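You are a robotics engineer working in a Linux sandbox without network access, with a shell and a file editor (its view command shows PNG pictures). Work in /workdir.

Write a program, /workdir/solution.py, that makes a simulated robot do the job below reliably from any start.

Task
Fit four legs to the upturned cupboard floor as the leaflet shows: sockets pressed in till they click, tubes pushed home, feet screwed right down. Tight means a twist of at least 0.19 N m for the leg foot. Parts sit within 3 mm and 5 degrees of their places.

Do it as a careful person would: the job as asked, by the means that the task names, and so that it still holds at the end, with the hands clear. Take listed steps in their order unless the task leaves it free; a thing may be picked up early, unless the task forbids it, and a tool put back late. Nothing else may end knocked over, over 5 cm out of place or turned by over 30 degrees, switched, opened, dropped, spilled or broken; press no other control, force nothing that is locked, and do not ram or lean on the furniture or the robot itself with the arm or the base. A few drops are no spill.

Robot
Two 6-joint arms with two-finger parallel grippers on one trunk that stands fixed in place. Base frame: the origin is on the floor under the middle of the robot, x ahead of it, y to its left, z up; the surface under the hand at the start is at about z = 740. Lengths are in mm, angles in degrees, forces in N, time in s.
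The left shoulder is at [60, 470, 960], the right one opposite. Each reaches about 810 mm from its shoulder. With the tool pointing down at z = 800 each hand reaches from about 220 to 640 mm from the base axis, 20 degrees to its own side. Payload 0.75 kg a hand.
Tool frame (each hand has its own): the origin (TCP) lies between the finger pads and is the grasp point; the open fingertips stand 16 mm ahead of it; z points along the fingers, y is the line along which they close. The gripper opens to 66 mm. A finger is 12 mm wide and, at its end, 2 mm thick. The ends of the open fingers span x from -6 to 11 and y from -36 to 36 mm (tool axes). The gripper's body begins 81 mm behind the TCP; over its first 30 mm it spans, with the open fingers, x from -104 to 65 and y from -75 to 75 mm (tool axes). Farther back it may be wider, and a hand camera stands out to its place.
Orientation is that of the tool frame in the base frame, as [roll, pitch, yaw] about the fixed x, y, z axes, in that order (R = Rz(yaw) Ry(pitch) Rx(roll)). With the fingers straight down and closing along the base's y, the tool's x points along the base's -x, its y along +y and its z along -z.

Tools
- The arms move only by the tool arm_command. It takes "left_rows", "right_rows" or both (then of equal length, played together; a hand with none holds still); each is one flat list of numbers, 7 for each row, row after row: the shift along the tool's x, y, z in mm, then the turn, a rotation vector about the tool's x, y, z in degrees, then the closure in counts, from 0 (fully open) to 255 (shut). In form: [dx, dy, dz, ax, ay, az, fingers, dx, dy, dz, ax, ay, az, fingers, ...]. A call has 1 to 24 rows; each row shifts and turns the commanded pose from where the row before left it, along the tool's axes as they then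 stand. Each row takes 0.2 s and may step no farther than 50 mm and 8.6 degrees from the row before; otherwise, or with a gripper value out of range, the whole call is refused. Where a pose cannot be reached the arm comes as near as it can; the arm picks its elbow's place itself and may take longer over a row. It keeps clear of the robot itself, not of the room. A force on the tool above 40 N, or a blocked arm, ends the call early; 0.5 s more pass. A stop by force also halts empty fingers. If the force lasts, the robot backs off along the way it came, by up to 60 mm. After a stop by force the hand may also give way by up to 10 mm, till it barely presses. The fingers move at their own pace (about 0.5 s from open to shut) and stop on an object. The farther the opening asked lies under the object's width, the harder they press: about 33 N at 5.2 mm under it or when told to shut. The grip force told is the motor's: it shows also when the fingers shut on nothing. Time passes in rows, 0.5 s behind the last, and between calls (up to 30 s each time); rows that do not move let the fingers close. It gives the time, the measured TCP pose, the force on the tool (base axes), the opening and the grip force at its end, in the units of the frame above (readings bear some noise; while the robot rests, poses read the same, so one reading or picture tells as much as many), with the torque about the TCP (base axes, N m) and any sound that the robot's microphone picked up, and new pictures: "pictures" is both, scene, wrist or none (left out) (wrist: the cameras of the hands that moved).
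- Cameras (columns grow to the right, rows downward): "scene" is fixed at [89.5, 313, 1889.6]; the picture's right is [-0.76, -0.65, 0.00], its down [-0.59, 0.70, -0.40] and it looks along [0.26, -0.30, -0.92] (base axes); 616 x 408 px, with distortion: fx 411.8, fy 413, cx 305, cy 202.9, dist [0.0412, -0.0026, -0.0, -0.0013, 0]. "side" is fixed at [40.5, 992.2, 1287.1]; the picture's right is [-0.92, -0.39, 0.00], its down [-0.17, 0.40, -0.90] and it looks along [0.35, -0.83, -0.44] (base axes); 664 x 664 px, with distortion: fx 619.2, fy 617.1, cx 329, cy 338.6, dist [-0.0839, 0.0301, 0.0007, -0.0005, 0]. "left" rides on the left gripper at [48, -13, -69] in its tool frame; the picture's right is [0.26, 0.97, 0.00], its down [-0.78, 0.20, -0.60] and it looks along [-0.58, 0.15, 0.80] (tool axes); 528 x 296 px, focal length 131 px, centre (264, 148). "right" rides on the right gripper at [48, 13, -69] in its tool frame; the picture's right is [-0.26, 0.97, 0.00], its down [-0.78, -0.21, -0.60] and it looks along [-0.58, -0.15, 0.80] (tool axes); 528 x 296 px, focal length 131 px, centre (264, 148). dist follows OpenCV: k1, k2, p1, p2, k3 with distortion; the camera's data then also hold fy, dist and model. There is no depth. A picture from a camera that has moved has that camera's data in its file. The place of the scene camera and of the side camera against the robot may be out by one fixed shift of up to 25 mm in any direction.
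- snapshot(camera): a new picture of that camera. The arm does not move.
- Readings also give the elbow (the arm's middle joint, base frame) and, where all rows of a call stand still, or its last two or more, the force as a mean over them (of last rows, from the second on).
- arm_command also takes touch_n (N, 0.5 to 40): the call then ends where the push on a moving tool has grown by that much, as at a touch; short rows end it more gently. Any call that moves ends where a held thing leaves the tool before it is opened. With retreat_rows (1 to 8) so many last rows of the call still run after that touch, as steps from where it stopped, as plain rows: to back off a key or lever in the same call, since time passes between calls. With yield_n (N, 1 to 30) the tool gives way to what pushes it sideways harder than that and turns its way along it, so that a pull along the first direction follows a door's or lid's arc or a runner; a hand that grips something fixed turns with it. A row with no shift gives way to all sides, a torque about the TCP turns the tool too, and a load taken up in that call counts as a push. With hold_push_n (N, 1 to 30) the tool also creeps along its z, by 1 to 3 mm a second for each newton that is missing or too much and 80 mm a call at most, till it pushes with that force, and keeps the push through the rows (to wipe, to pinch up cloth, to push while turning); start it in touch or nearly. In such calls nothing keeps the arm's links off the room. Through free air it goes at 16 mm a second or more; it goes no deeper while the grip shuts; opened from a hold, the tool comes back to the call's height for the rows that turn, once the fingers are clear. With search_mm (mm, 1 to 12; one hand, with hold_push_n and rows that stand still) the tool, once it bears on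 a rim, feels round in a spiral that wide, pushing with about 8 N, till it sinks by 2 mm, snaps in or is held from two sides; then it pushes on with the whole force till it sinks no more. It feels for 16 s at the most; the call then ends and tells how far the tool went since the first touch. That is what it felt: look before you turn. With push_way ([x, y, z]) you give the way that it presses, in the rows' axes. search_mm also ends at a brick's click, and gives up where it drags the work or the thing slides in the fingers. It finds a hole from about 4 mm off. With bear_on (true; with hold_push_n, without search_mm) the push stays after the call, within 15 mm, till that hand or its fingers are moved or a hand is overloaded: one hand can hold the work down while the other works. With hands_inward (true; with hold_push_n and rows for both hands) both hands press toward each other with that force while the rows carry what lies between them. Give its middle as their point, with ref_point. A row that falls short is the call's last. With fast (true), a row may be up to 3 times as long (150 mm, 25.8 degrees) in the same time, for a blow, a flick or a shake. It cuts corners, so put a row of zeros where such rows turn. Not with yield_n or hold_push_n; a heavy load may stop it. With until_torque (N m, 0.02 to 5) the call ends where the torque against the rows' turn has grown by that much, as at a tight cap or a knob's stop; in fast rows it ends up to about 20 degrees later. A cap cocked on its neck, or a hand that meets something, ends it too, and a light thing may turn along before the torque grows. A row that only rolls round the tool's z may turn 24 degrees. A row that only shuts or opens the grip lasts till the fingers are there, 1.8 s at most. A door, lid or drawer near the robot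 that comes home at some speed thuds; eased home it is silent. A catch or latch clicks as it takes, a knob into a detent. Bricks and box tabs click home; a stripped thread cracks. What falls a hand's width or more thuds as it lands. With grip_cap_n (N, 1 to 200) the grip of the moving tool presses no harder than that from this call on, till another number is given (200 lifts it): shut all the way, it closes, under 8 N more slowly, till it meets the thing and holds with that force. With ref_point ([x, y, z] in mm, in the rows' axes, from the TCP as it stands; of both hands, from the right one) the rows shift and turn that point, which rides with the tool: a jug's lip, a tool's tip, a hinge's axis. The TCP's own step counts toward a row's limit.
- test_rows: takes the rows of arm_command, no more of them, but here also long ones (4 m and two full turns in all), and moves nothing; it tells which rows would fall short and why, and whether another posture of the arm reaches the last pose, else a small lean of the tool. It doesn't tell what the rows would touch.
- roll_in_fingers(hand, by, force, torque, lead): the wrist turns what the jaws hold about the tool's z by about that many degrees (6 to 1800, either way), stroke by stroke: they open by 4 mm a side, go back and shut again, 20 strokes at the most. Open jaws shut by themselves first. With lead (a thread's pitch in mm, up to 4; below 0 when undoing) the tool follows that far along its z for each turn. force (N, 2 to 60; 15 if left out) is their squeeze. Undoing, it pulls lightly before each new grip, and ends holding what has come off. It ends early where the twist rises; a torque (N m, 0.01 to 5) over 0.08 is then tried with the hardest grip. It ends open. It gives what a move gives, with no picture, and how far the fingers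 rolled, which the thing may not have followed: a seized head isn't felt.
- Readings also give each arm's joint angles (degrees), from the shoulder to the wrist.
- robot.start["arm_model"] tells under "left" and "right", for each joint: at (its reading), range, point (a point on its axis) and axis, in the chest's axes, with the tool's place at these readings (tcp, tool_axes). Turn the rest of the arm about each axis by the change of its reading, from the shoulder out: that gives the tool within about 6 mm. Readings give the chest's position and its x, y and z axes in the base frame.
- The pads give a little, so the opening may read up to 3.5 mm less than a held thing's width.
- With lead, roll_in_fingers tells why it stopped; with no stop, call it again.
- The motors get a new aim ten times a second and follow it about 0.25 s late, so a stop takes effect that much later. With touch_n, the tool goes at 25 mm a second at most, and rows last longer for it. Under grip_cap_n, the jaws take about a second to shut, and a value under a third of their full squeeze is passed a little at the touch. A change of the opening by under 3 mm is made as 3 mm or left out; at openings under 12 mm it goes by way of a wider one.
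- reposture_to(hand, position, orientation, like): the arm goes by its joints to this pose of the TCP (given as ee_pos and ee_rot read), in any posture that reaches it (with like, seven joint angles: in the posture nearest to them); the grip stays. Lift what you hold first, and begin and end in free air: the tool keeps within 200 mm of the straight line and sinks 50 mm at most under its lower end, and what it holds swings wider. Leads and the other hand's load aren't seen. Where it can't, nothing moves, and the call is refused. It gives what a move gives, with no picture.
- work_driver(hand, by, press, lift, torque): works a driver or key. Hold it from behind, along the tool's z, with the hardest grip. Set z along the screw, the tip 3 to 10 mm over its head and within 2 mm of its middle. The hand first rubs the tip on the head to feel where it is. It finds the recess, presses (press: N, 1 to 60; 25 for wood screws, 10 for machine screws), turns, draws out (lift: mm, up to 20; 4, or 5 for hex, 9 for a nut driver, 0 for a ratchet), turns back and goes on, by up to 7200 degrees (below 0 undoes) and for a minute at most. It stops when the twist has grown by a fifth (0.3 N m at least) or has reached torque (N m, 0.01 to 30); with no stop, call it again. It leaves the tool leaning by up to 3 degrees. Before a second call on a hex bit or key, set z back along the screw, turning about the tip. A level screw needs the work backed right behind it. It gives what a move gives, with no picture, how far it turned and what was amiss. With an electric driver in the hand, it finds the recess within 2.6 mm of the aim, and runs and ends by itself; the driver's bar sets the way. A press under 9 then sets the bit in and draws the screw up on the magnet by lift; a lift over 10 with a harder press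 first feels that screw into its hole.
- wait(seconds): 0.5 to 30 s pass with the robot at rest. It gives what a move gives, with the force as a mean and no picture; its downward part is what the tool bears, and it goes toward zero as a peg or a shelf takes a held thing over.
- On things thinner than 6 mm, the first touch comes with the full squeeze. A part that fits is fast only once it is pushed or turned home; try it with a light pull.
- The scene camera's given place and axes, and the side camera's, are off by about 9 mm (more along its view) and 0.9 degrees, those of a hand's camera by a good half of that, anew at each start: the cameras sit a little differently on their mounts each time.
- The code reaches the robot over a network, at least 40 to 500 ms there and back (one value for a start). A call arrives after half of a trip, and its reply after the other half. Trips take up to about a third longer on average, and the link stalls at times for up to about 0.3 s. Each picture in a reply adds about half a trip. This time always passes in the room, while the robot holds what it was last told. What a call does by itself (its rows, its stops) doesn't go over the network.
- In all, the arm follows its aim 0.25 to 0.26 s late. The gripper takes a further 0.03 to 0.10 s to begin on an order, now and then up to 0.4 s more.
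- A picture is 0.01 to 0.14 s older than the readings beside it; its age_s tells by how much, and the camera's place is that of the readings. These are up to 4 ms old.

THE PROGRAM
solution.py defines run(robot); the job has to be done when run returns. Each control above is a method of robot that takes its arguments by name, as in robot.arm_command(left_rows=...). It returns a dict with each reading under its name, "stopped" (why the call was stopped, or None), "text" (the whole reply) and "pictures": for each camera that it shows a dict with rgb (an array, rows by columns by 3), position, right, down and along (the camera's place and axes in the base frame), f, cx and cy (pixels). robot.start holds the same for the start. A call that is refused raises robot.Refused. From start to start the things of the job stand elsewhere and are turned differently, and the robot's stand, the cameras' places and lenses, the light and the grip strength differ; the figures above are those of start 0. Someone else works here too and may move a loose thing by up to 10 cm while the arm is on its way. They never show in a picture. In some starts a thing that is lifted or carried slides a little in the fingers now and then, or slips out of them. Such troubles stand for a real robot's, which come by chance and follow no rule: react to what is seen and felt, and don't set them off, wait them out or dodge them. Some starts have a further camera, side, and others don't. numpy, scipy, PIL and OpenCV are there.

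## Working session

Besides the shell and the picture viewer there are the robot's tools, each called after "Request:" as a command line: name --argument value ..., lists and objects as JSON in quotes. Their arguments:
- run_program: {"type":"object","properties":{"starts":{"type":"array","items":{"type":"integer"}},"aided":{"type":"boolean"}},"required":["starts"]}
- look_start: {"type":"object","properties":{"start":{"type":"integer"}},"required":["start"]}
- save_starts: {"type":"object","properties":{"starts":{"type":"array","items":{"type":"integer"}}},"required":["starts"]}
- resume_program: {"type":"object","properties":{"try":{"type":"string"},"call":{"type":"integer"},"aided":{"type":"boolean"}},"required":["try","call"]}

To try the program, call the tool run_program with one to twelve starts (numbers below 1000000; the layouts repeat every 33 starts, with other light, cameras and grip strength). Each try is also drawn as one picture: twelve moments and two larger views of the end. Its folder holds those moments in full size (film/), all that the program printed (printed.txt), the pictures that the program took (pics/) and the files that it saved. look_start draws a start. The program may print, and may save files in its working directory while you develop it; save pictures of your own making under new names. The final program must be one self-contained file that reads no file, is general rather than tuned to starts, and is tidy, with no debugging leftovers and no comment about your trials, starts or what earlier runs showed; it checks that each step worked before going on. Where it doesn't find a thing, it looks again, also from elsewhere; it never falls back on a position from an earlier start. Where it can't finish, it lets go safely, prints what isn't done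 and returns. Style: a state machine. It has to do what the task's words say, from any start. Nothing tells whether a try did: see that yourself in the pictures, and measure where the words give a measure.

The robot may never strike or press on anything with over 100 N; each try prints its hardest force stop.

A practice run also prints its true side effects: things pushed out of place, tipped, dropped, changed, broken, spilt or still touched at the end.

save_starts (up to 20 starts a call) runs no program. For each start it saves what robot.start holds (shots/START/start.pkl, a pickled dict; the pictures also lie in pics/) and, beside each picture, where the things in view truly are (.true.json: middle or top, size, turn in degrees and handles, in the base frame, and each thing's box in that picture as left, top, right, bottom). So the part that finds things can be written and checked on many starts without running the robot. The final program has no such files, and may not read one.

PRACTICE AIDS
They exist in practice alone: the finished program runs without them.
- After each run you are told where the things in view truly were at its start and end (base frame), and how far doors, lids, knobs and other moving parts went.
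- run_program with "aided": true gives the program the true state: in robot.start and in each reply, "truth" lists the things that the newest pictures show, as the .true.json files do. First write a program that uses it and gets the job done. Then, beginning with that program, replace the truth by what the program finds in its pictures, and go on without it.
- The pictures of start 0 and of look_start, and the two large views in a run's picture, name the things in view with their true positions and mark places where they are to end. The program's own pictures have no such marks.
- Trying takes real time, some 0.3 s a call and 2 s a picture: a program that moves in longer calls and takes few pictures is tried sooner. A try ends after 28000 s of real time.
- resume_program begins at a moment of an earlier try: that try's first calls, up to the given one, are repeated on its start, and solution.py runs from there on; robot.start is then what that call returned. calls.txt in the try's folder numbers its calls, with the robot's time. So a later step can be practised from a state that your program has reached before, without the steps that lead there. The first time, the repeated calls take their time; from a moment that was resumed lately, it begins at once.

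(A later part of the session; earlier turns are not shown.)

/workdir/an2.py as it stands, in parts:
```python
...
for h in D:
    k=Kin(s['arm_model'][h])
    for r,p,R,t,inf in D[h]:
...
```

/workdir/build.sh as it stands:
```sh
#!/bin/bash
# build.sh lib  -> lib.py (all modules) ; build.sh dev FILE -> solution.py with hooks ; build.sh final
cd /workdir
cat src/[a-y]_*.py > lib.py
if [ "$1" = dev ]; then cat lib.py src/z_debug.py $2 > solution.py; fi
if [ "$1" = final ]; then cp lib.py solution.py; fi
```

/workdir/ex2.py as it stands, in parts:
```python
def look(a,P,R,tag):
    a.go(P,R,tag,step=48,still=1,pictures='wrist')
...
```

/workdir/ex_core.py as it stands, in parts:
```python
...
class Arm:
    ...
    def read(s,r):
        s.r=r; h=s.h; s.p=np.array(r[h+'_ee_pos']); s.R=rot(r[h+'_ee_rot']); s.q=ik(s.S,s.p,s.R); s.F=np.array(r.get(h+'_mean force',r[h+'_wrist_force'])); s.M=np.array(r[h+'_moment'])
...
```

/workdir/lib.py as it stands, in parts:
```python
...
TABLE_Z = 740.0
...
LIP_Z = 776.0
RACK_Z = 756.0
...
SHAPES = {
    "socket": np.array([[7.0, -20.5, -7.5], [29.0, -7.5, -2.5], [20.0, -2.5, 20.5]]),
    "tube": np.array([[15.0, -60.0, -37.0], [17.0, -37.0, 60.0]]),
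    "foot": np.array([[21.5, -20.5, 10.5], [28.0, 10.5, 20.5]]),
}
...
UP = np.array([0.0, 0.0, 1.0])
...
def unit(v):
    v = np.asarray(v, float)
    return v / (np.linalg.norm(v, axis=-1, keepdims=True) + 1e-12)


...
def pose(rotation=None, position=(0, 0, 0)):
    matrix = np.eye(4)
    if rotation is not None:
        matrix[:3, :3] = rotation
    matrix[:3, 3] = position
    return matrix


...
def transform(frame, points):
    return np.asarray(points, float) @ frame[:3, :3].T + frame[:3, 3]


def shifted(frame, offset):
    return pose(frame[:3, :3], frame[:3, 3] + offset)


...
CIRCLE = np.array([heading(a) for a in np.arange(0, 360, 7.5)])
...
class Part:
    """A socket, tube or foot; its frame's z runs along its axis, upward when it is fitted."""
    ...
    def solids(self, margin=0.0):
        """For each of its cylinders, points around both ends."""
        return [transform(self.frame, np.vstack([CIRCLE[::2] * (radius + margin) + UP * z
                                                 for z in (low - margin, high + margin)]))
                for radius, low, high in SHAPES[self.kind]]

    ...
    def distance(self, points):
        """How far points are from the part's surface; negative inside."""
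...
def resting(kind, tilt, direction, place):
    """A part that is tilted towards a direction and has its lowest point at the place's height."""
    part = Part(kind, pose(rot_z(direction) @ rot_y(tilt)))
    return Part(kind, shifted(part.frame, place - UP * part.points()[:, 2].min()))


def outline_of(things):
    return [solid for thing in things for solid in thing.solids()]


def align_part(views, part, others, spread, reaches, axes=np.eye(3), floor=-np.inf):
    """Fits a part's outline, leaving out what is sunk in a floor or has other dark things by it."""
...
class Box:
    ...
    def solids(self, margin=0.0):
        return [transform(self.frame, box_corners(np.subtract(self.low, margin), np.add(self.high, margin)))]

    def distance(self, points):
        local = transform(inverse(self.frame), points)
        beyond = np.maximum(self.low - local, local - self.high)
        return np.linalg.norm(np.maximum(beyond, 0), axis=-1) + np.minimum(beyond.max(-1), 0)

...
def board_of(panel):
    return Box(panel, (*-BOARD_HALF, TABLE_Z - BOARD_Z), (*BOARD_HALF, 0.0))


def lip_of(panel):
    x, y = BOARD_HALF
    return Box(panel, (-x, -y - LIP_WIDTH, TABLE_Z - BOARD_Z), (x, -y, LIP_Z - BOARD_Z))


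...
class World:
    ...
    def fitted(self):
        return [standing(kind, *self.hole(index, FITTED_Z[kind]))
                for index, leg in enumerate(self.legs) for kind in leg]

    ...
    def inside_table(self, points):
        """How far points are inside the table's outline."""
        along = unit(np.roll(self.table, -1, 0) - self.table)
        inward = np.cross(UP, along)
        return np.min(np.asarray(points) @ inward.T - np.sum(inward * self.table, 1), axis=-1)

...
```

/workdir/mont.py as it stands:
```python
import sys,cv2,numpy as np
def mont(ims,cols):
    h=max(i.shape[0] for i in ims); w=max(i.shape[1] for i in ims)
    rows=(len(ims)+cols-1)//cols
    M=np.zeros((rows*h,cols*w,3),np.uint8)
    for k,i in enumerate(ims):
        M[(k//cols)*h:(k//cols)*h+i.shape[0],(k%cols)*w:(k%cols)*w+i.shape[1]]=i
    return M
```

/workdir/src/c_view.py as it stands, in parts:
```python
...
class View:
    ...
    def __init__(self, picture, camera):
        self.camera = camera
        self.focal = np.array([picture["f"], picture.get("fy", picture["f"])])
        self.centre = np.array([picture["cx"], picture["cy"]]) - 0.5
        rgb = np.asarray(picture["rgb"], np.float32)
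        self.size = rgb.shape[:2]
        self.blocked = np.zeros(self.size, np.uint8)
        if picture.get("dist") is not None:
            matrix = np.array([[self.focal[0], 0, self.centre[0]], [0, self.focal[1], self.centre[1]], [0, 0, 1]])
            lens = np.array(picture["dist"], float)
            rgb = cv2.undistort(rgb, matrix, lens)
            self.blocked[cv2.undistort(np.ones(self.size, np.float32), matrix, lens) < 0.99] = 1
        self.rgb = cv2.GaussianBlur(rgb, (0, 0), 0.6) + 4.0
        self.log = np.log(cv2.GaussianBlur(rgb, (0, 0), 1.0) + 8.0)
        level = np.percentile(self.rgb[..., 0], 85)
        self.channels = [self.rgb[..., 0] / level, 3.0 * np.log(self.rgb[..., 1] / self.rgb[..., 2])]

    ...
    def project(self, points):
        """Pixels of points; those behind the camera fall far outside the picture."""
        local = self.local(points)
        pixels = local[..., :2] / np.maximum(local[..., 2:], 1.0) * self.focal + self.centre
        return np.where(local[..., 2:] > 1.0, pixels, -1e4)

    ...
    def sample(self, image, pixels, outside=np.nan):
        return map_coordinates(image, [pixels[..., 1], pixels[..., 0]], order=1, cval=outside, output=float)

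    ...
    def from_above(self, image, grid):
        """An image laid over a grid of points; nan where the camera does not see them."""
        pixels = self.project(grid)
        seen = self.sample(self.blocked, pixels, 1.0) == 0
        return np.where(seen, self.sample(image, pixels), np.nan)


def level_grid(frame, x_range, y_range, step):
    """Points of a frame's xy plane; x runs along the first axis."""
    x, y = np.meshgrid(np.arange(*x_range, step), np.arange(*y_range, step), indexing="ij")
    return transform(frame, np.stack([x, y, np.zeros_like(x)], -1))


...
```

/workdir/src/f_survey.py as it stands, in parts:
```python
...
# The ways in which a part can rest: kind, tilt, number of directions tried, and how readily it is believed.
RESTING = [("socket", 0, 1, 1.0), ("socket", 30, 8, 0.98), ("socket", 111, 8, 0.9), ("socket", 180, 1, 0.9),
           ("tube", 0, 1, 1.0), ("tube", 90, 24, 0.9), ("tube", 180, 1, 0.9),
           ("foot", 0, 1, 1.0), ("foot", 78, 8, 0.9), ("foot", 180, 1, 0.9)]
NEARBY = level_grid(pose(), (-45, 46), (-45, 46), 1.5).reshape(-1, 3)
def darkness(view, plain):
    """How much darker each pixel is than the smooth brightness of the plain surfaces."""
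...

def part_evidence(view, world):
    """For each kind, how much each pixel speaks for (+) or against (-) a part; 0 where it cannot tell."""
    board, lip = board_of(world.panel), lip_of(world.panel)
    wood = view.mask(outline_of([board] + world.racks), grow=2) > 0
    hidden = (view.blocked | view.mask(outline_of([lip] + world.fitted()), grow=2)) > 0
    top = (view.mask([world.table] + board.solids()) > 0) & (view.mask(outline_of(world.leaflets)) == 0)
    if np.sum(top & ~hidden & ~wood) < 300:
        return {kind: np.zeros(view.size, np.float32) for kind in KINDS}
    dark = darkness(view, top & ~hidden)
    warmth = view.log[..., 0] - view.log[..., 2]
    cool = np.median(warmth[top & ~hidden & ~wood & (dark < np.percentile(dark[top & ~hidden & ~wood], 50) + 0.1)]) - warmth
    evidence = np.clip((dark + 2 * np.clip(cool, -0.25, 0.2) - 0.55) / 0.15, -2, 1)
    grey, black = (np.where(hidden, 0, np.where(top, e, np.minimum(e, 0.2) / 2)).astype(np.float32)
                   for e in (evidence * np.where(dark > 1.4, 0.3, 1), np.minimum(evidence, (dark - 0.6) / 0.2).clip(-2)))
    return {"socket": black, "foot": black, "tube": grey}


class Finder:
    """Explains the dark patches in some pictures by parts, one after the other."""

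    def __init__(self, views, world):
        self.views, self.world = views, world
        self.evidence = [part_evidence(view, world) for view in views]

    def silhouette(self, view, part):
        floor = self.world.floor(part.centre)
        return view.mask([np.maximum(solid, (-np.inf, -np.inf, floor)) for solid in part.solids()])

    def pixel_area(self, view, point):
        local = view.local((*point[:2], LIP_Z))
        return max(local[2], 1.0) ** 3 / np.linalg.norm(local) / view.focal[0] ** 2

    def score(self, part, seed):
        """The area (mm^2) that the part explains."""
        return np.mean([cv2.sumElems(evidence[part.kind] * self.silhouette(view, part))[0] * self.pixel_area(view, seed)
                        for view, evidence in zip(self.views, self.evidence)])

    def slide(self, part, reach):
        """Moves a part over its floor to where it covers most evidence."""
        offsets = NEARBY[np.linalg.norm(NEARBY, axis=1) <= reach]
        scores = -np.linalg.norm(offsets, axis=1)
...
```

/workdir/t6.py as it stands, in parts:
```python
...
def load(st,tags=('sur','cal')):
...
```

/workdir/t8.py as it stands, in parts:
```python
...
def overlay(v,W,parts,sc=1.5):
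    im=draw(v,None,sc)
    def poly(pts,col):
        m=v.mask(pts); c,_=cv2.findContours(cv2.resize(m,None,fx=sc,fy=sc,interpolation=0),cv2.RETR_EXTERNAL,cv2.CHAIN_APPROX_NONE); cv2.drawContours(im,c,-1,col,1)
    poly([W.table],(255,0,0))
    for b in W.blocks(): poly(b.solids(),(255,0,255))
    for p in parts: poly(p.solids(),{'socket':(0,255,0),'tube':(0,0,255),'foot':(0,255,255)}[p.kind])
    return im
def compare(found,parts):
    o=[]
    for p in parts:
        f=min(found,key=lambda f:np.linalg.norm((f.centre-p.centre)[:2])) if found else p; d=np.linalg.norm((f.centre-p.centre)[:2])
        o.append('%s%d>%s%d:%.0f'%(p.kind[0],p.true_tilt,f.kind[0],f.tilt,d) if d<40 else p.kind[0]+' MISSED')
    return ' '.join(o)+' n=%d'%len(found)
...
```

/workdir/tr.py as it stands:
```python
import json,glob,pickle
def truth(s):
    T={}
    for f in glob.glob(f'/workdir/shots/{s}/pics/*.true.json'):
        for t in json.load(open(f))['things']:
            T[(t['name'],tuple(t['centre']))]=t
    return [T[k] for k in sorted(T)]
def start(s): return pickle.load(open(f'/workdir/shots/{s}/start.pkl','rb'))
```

View /workdir/v/a.png

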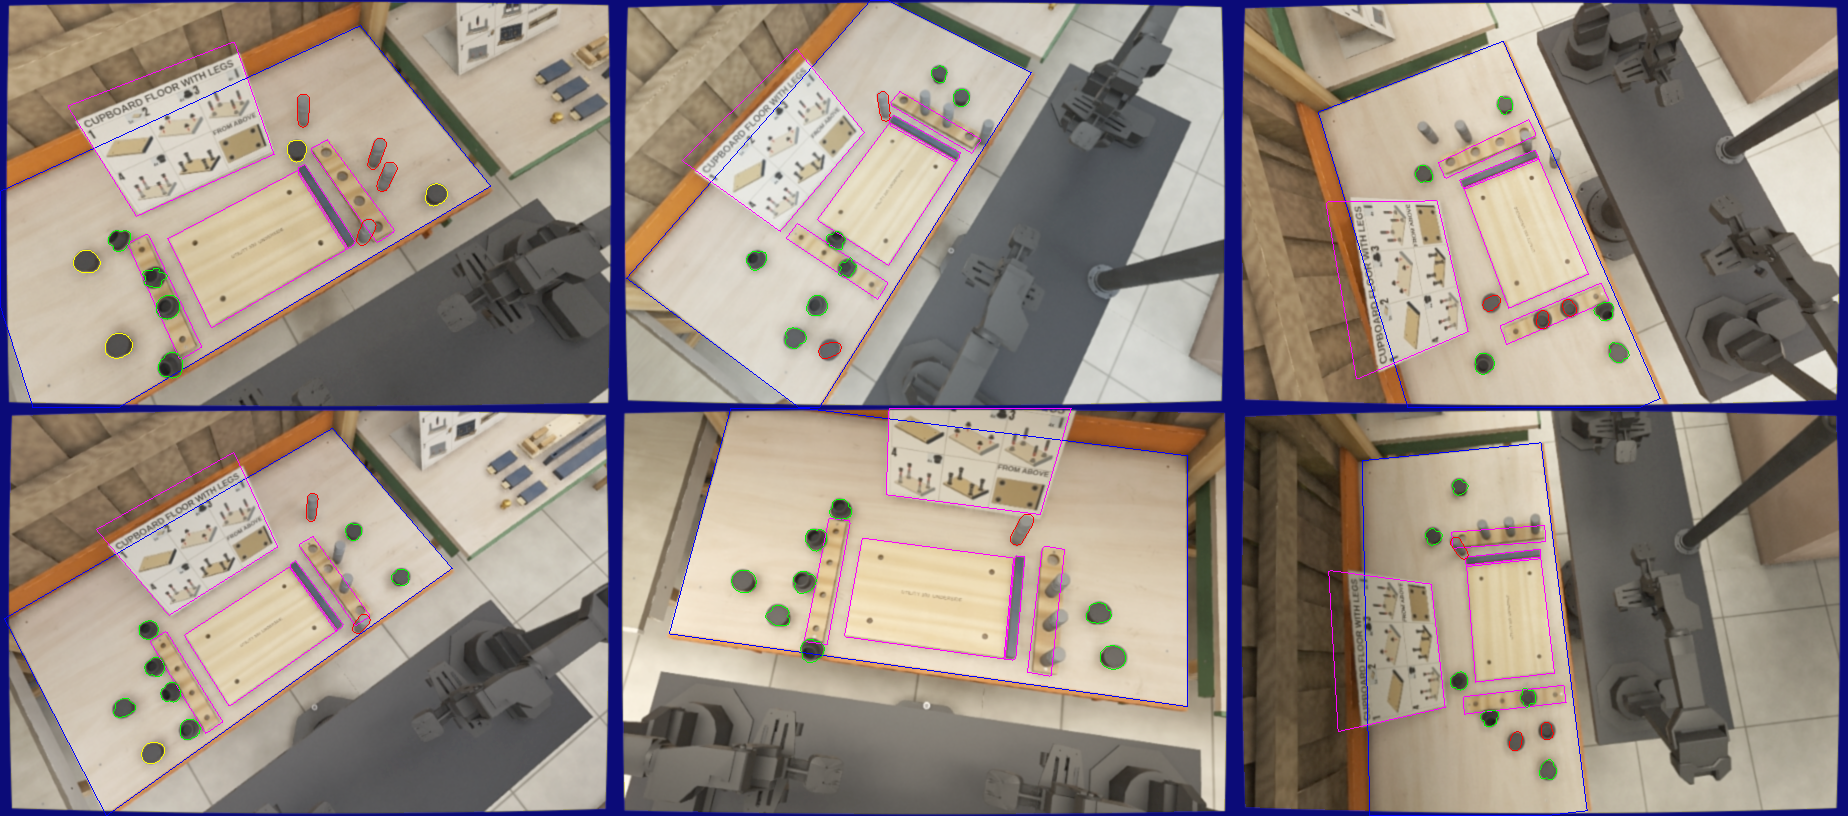

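```bash
cd /workdir; python3 - <<'E'
s=open('src/f_survey.py').read()
a=s.index('def part_evidence(')
s=s[:a]+'''def part_evidence(view, world):
    """How much each pixel speaks for (+) or against (-) a part, 0 where it cannot tell; and its darkness."""
    board, lip = board_of(world.panel), lip_of(world.panel)
    wood = view.mask(outline_of([board] + world.racks)) > 0
    hidden = (view.blocked | view.mask(outline_of([lip] + world.fitted()), grow=2)) > 0
    top = (view.mask([world.table] + board.solids()) > 0) & (view.mask(outline_of(world.leaflets)) == 0)
    bare = top & ~hidden & ~wood
    if bare.sum() < 300:
        return np.zeros(view.size, np.float32), np.zeros(view.size)
    dark = darkness(view, top & ~hidden)
    warmth = view.log[..., 0] - view.log[..., 2]
    cool = np.median(warmth[bare & (dark <= np.median(dark[bare]) + 0.1)]) - warmth
    evidence = np.clip((dark + 2 * np.clip(cool, -0.4, 0.2) - np.where(wood, 0.2, 0.4)) / 0.2, -1.5, 1)
    return np.where(hidden, 0, np.where(top, evidence, np.minimum(evidence, 0.2) / 2)).astype(np.float32), dark


class Finder:
    """Explains the dark patches in some pictures by parts, one after the other."""

    def __init__(self, views, world):
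        self.views, self.world = views, world
        self.evidence, self.darkness = zip(*(part_evidence(view, world) for view in views))

    def silhouette(self, view, part):
        floor = self.world.floor(part.centre)
        return view.mask([np.maximum(solid, (-np.inf, -np.inf, floor)) for solid in part.solids()])

    @staticmethod
    def pixel_area(view, point):
        local = view.local((*point[:2], LIP_Z))
        return max(local[2], 1.0) ** 3 / np.linalg.norm(local) / view.focal[0] ** 2

    def score(self, part, seed):
        """The area (mm^2) that the part explains, less if it has the wrong look."""
        areas = [cv2.sumElems(evidence * self.silhouette(view, part))[0] * self.pixel_area(view, seed)
                 * self.likeness(view, dark, part) for view, evidence, dark in
                 zip(self.views, self.evidence, self.darkness)]
        return np.mean(areas)

    @staticmethod
    def likeness(view, dark, part):
        """A weight that is lower where grey looks black, or a flat end hollow, or the other way round."""
        facing = part.axis @ unit(view.eye - part.centre)
        end = UP * SHAPES[part.kind][-1, 2] * np.sign(facing) * (1.0 if abs(facing) > 0.6 else 0.3)
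        disc = np.vstack([CIRCLE[::3] * radius for radius in (3, 6, 9, 12)])
        shades = view.from_above(dark, transform(part.frame, disc + end))
        if not np.isfinite(shades).all():
            return 0.9
        light, middle, deep = np.percentile(shades, (10, 50, 95))
        if part.kind == "tube":
            return np.interp(middle, (0.65, 1.0), (1.0, 0.7))
        weight = np.interp(middle, (0.5, 0.8), (0.7, 1.0))
        hollow = np.interp(deep - light, (0.08, 0.2), (0.0, 1.0))
        if abs(facing) < 0.6:
            return weight * 0.95
        opening_seen = (facing > 0) == (part.kind == "socket")
        return weight * (0.85 + 0.15 * (hollow if opening_seen else 1 - hollow))

    def slide(self, part, reach):
        """Moves a part over its floor to where it covers most evidence."""
        offsets = NEARBY[np.linalg.norm(NEARBY, axis=1) <= reach]
        scores = -np.linalg.norm(offsets, axis=1)
        for view, evidence in zip(self.views, self.evidence):
            mask = self.silhouette(view, part)
            x, y, width, height = cv2.boundingRect(mask)
            if not width:
                continue
            shifts = np.clip(view.project(part.centre + offsets) - view.project(part.centre), -60, 60)
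            pad = int(np.abs(shifts).max()) + 2
            window = np.pad(evidence, pad)[y:y + height + 2 * pad, x:x + width + 2 * pad]
            match = cv2.matchTemplate(window, mask[y:y + height, x:x + width].astype(np.float32), cv2.TM_CCORR)
            scores = scores + view.sample(match, shifts + pad) * self.pixel_area(view, part.centre)
        return Part(part.kind, shifted(part.frame, offsets[np.argmax(scores)]))

    def guesses(self, seed):
        """Parts in all resting poses at the seed, each with the belief that it gets."""
        floor = self.world.floor(seed)
        for kind, tilt, count, belief in RESTING:
            sunk = floor == RACK_Z and tilt == 0 and kind != "foot"
            for direction in np.arange(count) * 360 / count:
                yield resting(kind, tilt, direction, np.array([*seed[:2], TABLE_Z if sunk else floor])), belief
        for part in self.world.loose:
            if np.linalg.norm((part.centre - seed)[:2]) < 45:
                yield part, 1.0

    def explain(self, seed, refine):
        """The part that best explains the patch at the seed, and the area that it explains."""
        guesses = [(self.slide(part, 45 if part.kind == "tube" else 20), belief) for part, belief in self.guesses(seed)]
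        guesses.sort(key=lambda guess: -guess[1] * self.score(guess[0], seed))
        results = []
        for part, belief in guesses[:6]:
            part = self.slide(part, 10)
            if refine:
                tilt = 8.0 if 10 < part.tilt < 170 else 2.0
                fit = align_part(self.views, part, lip_of(self.world.panel).solids(), (tilt, tilt, tilt, 5, 5, 2),
                                 (5, 4, 3, 2), floor=self.world.floor(part.centre))
                part, belief = Part(part.kind, fit.frame), belief * (0.7 + 0.3 * fit.share)
            results.append((belief * self.score(part, seed), part))
        area, part = max(results, key=lambda result: result[0])
        return part, area

    def parts(self, middle, radius, refine):
        """All loose parts within a radius."""
        grid = level_grid(pose(None, (*middle[:2], LIP_Z - 5)), (-radius, radius), (-radius, radius), 3.0)
        untried = (np.linalg.norm((grid - middle)[..., :2], axis=-1) < radius) & (self.world.inside_table(grid) > -25)
        pixels = [view.project(grid) for view in self.views]
        found = []
        while len(found) < 16:
            layers = [view.sample(*args, 0.0) for view, *args in zip(self.views, self.evidence, pixels)]
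            strength = np.where(untried, cv2.GaussianBlur(np.mean(layers, 0).clip(-0.3), (0, 0), 3.0), 0)
            if strength.max() < 0.35:
                break
            seed = grid[np.unravel_index(np.argmax(strength), strength.shape)]
            part, area = self.explain(seed, refine)
            untried &= np.linalg.norm(grid - seed, axis=-1) > 15
            if area > 600 and all(other.distance(part.centre) > 8 for other in found):
                found.append(part)
                for view, evidence in zip(self.views, self.evidence):
                    np.minimum(evidence, 0, out=evidence, where=view.mask(part.solids(), grow=1) > 0)
        return found
'''
s=s.replace('''("socket", 30, 8, 0.98), ("socket", 111, 8, 0.9)''','''("socket", 30, 8, 0.96), ("socket", 111, 8, 0.88)''')
open('src/f_survey.py','w').write(s)
s=open('src/c_view.py').read()
s=s.replace("self.log = np.log(cv2.GaussianBlur(rgb, (0, 0), 1.0) + 8.0)","self.log = np.log(self.rgb + 4.0)")
open('src/c_view.py','w').write(s)
E
./build.sh lib; python3 t8.py
cat > t10.py <<'E'
from t8 import *
WS=pickle.load(open('ws24.pkl','rb')); ims=[]
for st in (3,4,8,9,12,15):
    s,L,V,parts,P=load(st,('sur',)); W=WS[st]
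    for i in (0,1,2,4,5,6):
        vs=V[i:i+2]; mid=(vs[0].eye+vs[1].eye)/2+[30,0,0]; t0=time.time()
        found=Finder(vs,W).parts(mid,130,True)
        print(st,i,'%.1fs'%(time.time()-t0),compare(found,[p for p in parts if np.linalg.norm((p.centre-mid)[:2])<130]))
        if i in(0,5): ims.append(overlay(vs[0],W,found,1))
cv2.imwrite('v/b.png',mont(ims,3))
E
python3 t10.py
```

```text
3 2.0 2.3 table [-158. -654.  504.  638.] [array([  9., 270.]), array([   9., -303.]), array([230.,  40.])]
   t0>t0:4 t0>t0:4 t0>t0:4 t0>t0:4 s29>s0:5 f0>f0:4 s0>s0:5 f0>f0:9 s0>s0:3 f0>f0:1 s29>s30:9 f0>f0:3 n=12
4 1.8 2.2 table [-182. -658.  500.  638.] [array([  9., 270.]), array([   6., -291.]), array([200.,  80.])]
   t0>t0:5 t MISSED t0>t0:2 t0>t0:4 s0>s0:7 f0>f0:8 s0>s30:6 f0>f0:7 s30>s0:3 f0>t90:30 s0>s0:9 f0>f0:2 n=11
8 1.7 2.6 table [-182. -650.  508.  598.] [array([  9., 270.]), array([  12., -297.]), array([250.,  10.])]
   t MISSED t0>t0:5 t0>t0:6 t0>t179:0 s29>s0:7 f0>f0:11 s0>s0:6 f0>f0:6 s0>s0:8 f0>f0:2 s0>s0:11 f0>f0:3 n=11
9 2.0 2.2 table [-182. -654.  504.  638.] [array([  9., 270.]), array([  12., -294.]), array([220.,   0.])]
   t0>t0:4 t0>t0:1 t0>t0:1 t0>t0:5 s0>s0:6 f0>f0:7 s30>s30:5 f0>f0:7 s0>s0:8 f0>f0:1 s0>s0:7 f0>f0:1 n=12
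12 1.7 2.3 table [-184. -654.  504.  642.] [array([  9., 270.]), array([   9., -294.]), array([260., -50.])]
   t0>t0:2 t0>t0:1 t0>t0:0 t0>t0:3 s34>s30:4 f0>f0:3 s0>s0:4 f0>f0:6 s6>s0:3 f0>f0:2 s0>s0:5 f0>f0:2 n=12
15 2.0 2.2 table [-182. -654.  492.  630.] [array([  9., 270.]), array([  12., -294.]), array([250.,  60.])]
   t0>t0:1 t0>t0:1 t0>t0:2 t0>t0:6 s0>s0:9 f0>f0:12 s0>f0:10 f0>f0:9 s29>s30:9 f0>f0:2 s0>s30:7 f0>f0:3 n=12
3 0 1.2s f0>f0:3 s0>s0:3 s0>s0:3 n=3
3 1 1.3s f0>f0:3 s0>s1:2 s29>s33:0 n=4
3 2 1.1s f0>f1:3 s0>s0:2 s29>s32:2 n=3
3 4 1.0s t0>t0:1 t0>t0:1 n=2
3 5 1.1s t0>t0:1 t0>t0:2 n=2
3 6 0.8s t0>t0:2 n=1
4 0 1.1s s0>s0:2 s0>s0:3 s30>s0:2 n=3
4 1 1.4s s0>s0:2 s30>s0:3 n=4
4 2 0.8s s0>s0:4 n=2
4 4 1.6s t0>t0:4 t0>t0:3 f0>f1:1 n=4
4 5 1.1s t0>t0:3 f0>f1:1 f0>f2:2 n=3
4 6 1.1s t0>t0:3 f0>f0:3 n=2
8 0 1.5s s29>s30:3 s0>s18:4 s0>s0:3 n=4
8 1 0.7s s0>s1:2 n=2
8 2 0.9s  n=2
8 4 0.8s t0>t0:2 f0>f1:1 n=2
8 5 0.8s t0>t0:2 t0>t0:2 n=2
8 6 1.4s t0>t0:2 t0>t0:2 n=3
9 0 1.6s s0>s0:3 s30>s31:2 s0>s0:1 n=3
9 1 1.1s s30>s29:2 f0>f1:2 s0>s0:2 n=3
9 2 1.4s s30>s26:2 f0>f0:1 s0>s0:1 n=4
9 4 0.7s t MISSED t0>t0:1 n=2
9 5 0.8s t MISSED t0>t0:1 f0>f0:2 n=2
9 6 1.2s t0>t0:2 f0>f0:2 n=3
12 0 1.5s f0>f0:2 s0>s1:2 s6>s0:2 n=4
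12 1 0.7s s0>s0:2 s6>s0:2 n=2
12 2 1.2s s6>s0:1 n=3
12 4 1.6s t0>t0:5 t0>t0:5 t0>t0:4 f0>f1:2 n=5
12 5 0.8s t0>t1:5 f0>f1:3 n=2
12 6 0.5s t0>t0:5 n=1
15 0 1.5s s0>s1:6 s0>s0:5 f0>f0:6 s29>s30:6 n=4
15 1 1.5s f0>f1:6 s29>s30:6 n=4
15 2 0.8s f0>f0:7 s29>s30:6 n=2
15 4 1.0s t0>t1:3 t0>t1:3 t0>t0:2 n=3
15 5 1.1s t0>t0:3 t0>t1:2 n=3
15 6 1.1s f0>f1:2 n=3
```

View /workdir/v/b.png

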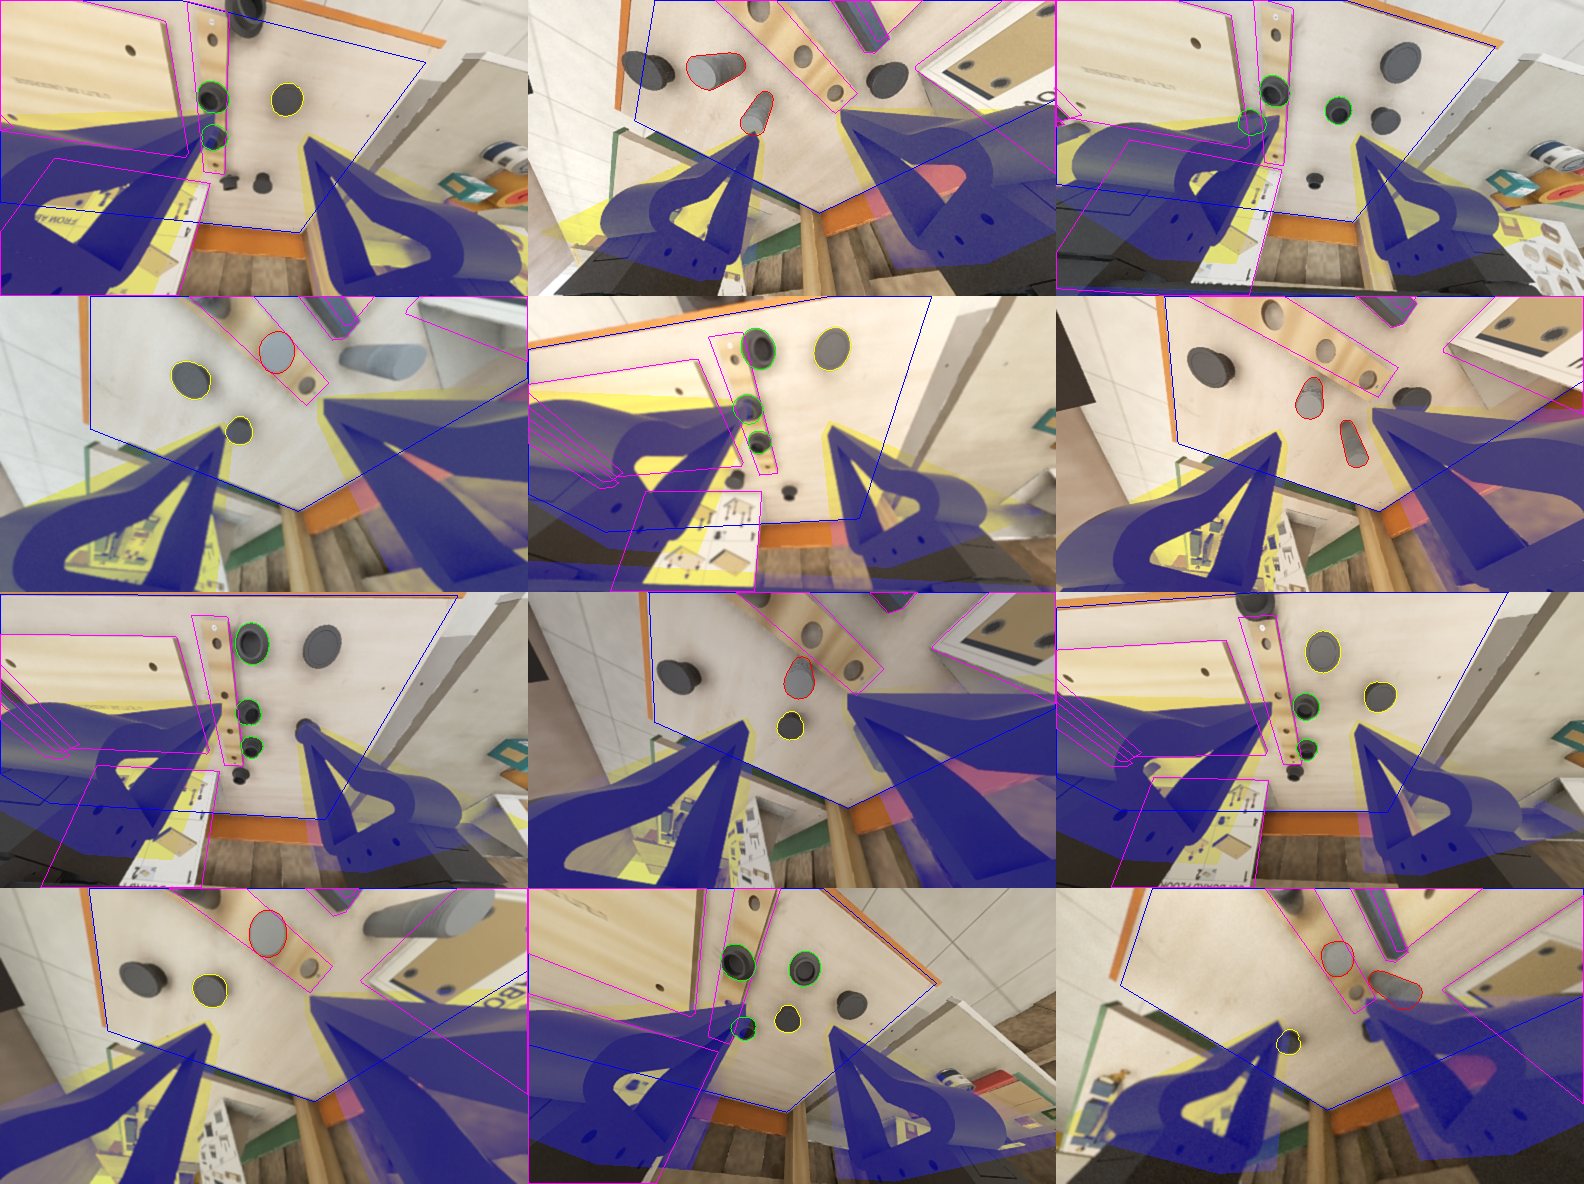

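```bash
cd /workdir; python3 - <<'E'
from tr import *
import numpy as np,glob,re,collections
for k in (0,7):
    s=start(k); m=s['arm_model']
    for h in m:
        if k==0: print(h,m[h])
    print(s['chest position'],s['chest axes'],[ (h,m[h]['joints'][1]['point'] if 'joints' in m[h] else '') for h in m if isinstance(m[h],dict)])
C=collections.Counter()
for f in glob.glob('runs/*/log.pkl'):
    try: s,L=pickle.load(open(f,'rb'))
    except Exception: continue
    for l in L:
        if l and isinstance(l[-1],dict):
            r=l[-1]
            if r.get('stopped'): C[re.sub(r'[-\d.]+','N',r['stopped'])[:200]]+=1
            for k in r:
                if 'hear' in k or 'sound' in k or 'mean' in k: C[k+':'+(str(r[k]) if 'mean' not in k else '')]+=1
for k,v in C.most_common(30): print(v,k)
E
cat aj.py | head -30
```

```text
left {'at': [61.77, 26.1, 0.0, 52.3, 0.08, 102.93, 61.42], 'range': [[-175.0, 175.0], [-104.0, 70.0], [0.0, 0.0], [2.0, 178.0], [-175.0, 175.0], [-105.0, 126.0], [-175.0, 175.0]], 'point': [[60.0, 470.0, -48.1], [60.0, 470.0, 0.0], [60.0, 470.0, 0.0], [147.7, 306.6, 243.2], [240.4, 134.0, 283.4], [286.7, 47.7, 303.5], [285.5, 49.7, 198.8]], 'axis': [[0.0, 0.0, -1.0], [0.8811, 0.473, 0.0], [0.0, 0.0, 0.0], [0.8811, 0.473, 0.0], [-0.4633, 0.8631, -0.2011], [0.8812, 0.4728, -0.0013], [0.0121, -0.0198, 0.9997]], 'slides': [False, False, False, False, False, False, False], 'tcp': [284.4, 51.6, 103.9], 'tool_axes': [[-0.9999, 0.0055, 0.0114], [0.0057, 0.9998, 0.0197], [-0.0113, 0.0198, -0.9997]]}
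right {'at': [40.83, 8.87, 0.0, 91.29, -0.01, 81.04, 40.52], 'range': [[-175.0, 175.0], [-104.0, 70.0], [0.0, 0.0], [2.0, 178.0], [-175.0, 175.0], [-105.0, 126.0], [-175.0, 175.0]], 'point': [[60.0, -470.0, -48.0], [60.0, -470.0, 0.0], [60.0, -470.0, 0.0], [139.5, -401.3, 287.2], [288.5, -272.6, 251.9], [363.0, -208.2, 234.3], [361.3, -209.7, 129.6]], 'axis': [[0.0, 0.0, 1.0], [-0.6538, 0.7567, 0.0], [0.0, 0.0, 0.0], [-0.6538, 0.7567, 0.0], [0.7448, 0.6435, -0.1765], [-0.6538, 0.7567, -0.0002], [-0.0159, -0.0139, -0.9998]], 'slides': [False, False, False, False, False, False, False], 'tcp': [359.9, -211.0, 34.6], 'tool_axes': [[-0.9999, -0.0045, 0.0151], [-0.0047, 0.9999, -0.0138], [-0.0151, -0.0139, -0.9998]]}
[-0.1, -0.1, 960.0] [[1.0, 0.0, 0.0], [0.0, 1.0, 0.0], [0.0, 0.0, 1.0]] [('left', ''), ('right', '')]
[0.1, 0.2, 959.9] [[1.0, 0.0, 0.0], [0.0, 1.0, 0.0], [0.0, 0.0, 1.0]] [('left', ''), ('right', '')]
396 left_mean force:
396 right_mean force:
7 stopped in row N (left hand): the force on the tool passed its limit at N N (the readings are from after the stop); the commanded pose is now the measured one
4 stopped in row N (left hand): the torque grew by the amount asked; the commanded pose is now the measured one
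2 stopped in row N (right hand): the force on the tool changed by as much as was asked; the commanded pose now lies on the row's line, as far along as the tool got
2 the jaws are shut, and hold nothing
1 heard:pop
1 heard:snap
1 the grip shut on nothing
1 heard:thud, thud
1 stopped in row N (left hand): the force on the tool changed by as much as was asked; the commanded pose now lies on the row's line, as far along as the tool got
import pickle,sys,numpy as np
from ex_core import *
import cv2
from mont import mont
ims=[]
for st in (3,8,9,12):
  s,L=pickle.load(open('runs/024_start%s/log.pkl'%st,'rb'))
  for h in ('left','right'):
    S=np.array([60,470 if h=='left' else -470,960.]); p0=np.array(s[h+'_ee_pos']); R0=rot(s[h+'_ee_rot']); D=down()@R0.T
    E=[l for l in L if l and l[0]==h]; Q=np.array([ik(S,np.array(l[4][h+'_ee_pos']),rot(l[4][h+'_ee_rot'])) for l in E])
    x=np.array([2.5,0,8.5]); C=np.array([ik(S,p0+x+D@(l[2]-p0),D@l[3]) for l in E]); e=C-Q; dq=np.diff(C,axis=0,prepend=C[:1])
    im=np.full((440,800,3),255,np.uint8)
    for k,j in enumerate((0,1,2,4)):
        y0=55+110*k; cv2.line(im,(0,y0),(800,y0),(0,0,0),1)
        for a in(-.5,.5): cv2.line(im,(0,int(y0+a*50)),(800,int(y0+a*50)),(220,220,220),1)
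        for i in range(len(e)):
            pt=(8+i*12,int(y0-e[i,j]*50))
            if i: cv2.line(im,pp,pt,(150,150,150),1)
            pp=pt; cv2.circle(im,pt,4 if abs(dq[i,j])>1.2 else 2,(0,0,255) if dq[i,j]>.02 else (255,0,0) if dq[i,j]<-.02 else (0,150,0),-1)
    cv2.putText(im,'%d %s'%(st,h),(5,15),0,.6,(0,0,0),1); ims.append(im)
cv2.imwrite('v/a.png',mont(ims[:6],2))
```

```bash
cd /workdir; python3 - <<'E'
import pickle,glob
s,L=pickle.load(open('runs/024_start3/log.pkl','rb'))
r=[l for l in L if l and l[1]=='scene'][0][4]; print(r.keys()); print(r['pictures']['scene'].keys())
s,L=pickle.load(open('runs/023_start0/log.pkl','rb'))
print([(l[1],l[4][l[0]+'_finger_gap']) for l in L if l][:40])
E
ls runs/024_start3 runs/024_start3/pics | head -20; head -5 runs/024_start3/calls.txt | cut -c1-200; cat ex1.py | head -40
```

```text
dict_keys(['stopped', 'text', 'taken', 'truth', 'pictures'])
dict_keys(['position', 'right', 'down', 'along', 'f', 'cx', 'cy', 'fy', 'dist', 'model', 'age_s', 'rgb'])
[('l', 66.0), ('r', 66.0), ('l', 66.0), ('v', 66.0), ('l', 66.0), ('v', 66.0), ('l', 66.0), ('v', 66.0), ('l', 66.0), ('v', 66.0), ('l', 66.0), ('grip', 50.0), ('grip', 38.0), ('grip', 25.0), ('grip', 0.0)]
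runs/024_start3:
calls.txt
film
film.png
log.pkl
pics
printed.txt
solution.py

runs/024_start3/pics:
000_left.json
000_left.png
000_right.json
000_right.png
000_scene.json
000_scene.png
000_side.json
000_side.png
004_scene.json
004_scene.png
1 3.0 s arm_command
2 6.0 s arm_command
3 6.0 s snapshot
4 9.2 s arm_command
5 12.2 s arm_command

def run(robot):
    L=Arm(robot,'left'); Rr=Arm(robot,'right')
    L.go([330,40,960],down(0,0),'l')
    Rr.go([330,-230,930],down(90,60),'r',pictures='both')
    for az in (-45,-90,-135,-180):
        L.go([330,40,960],down(az if az>-170 else -179,0),'l')
        Rr.rows([],'v',pictures='both')
    L.go([330,40,960],down(-90,0),'l')
    for g in (60,110,160,255):
        L.grip(g,pictures='both')
    save(robot)
```

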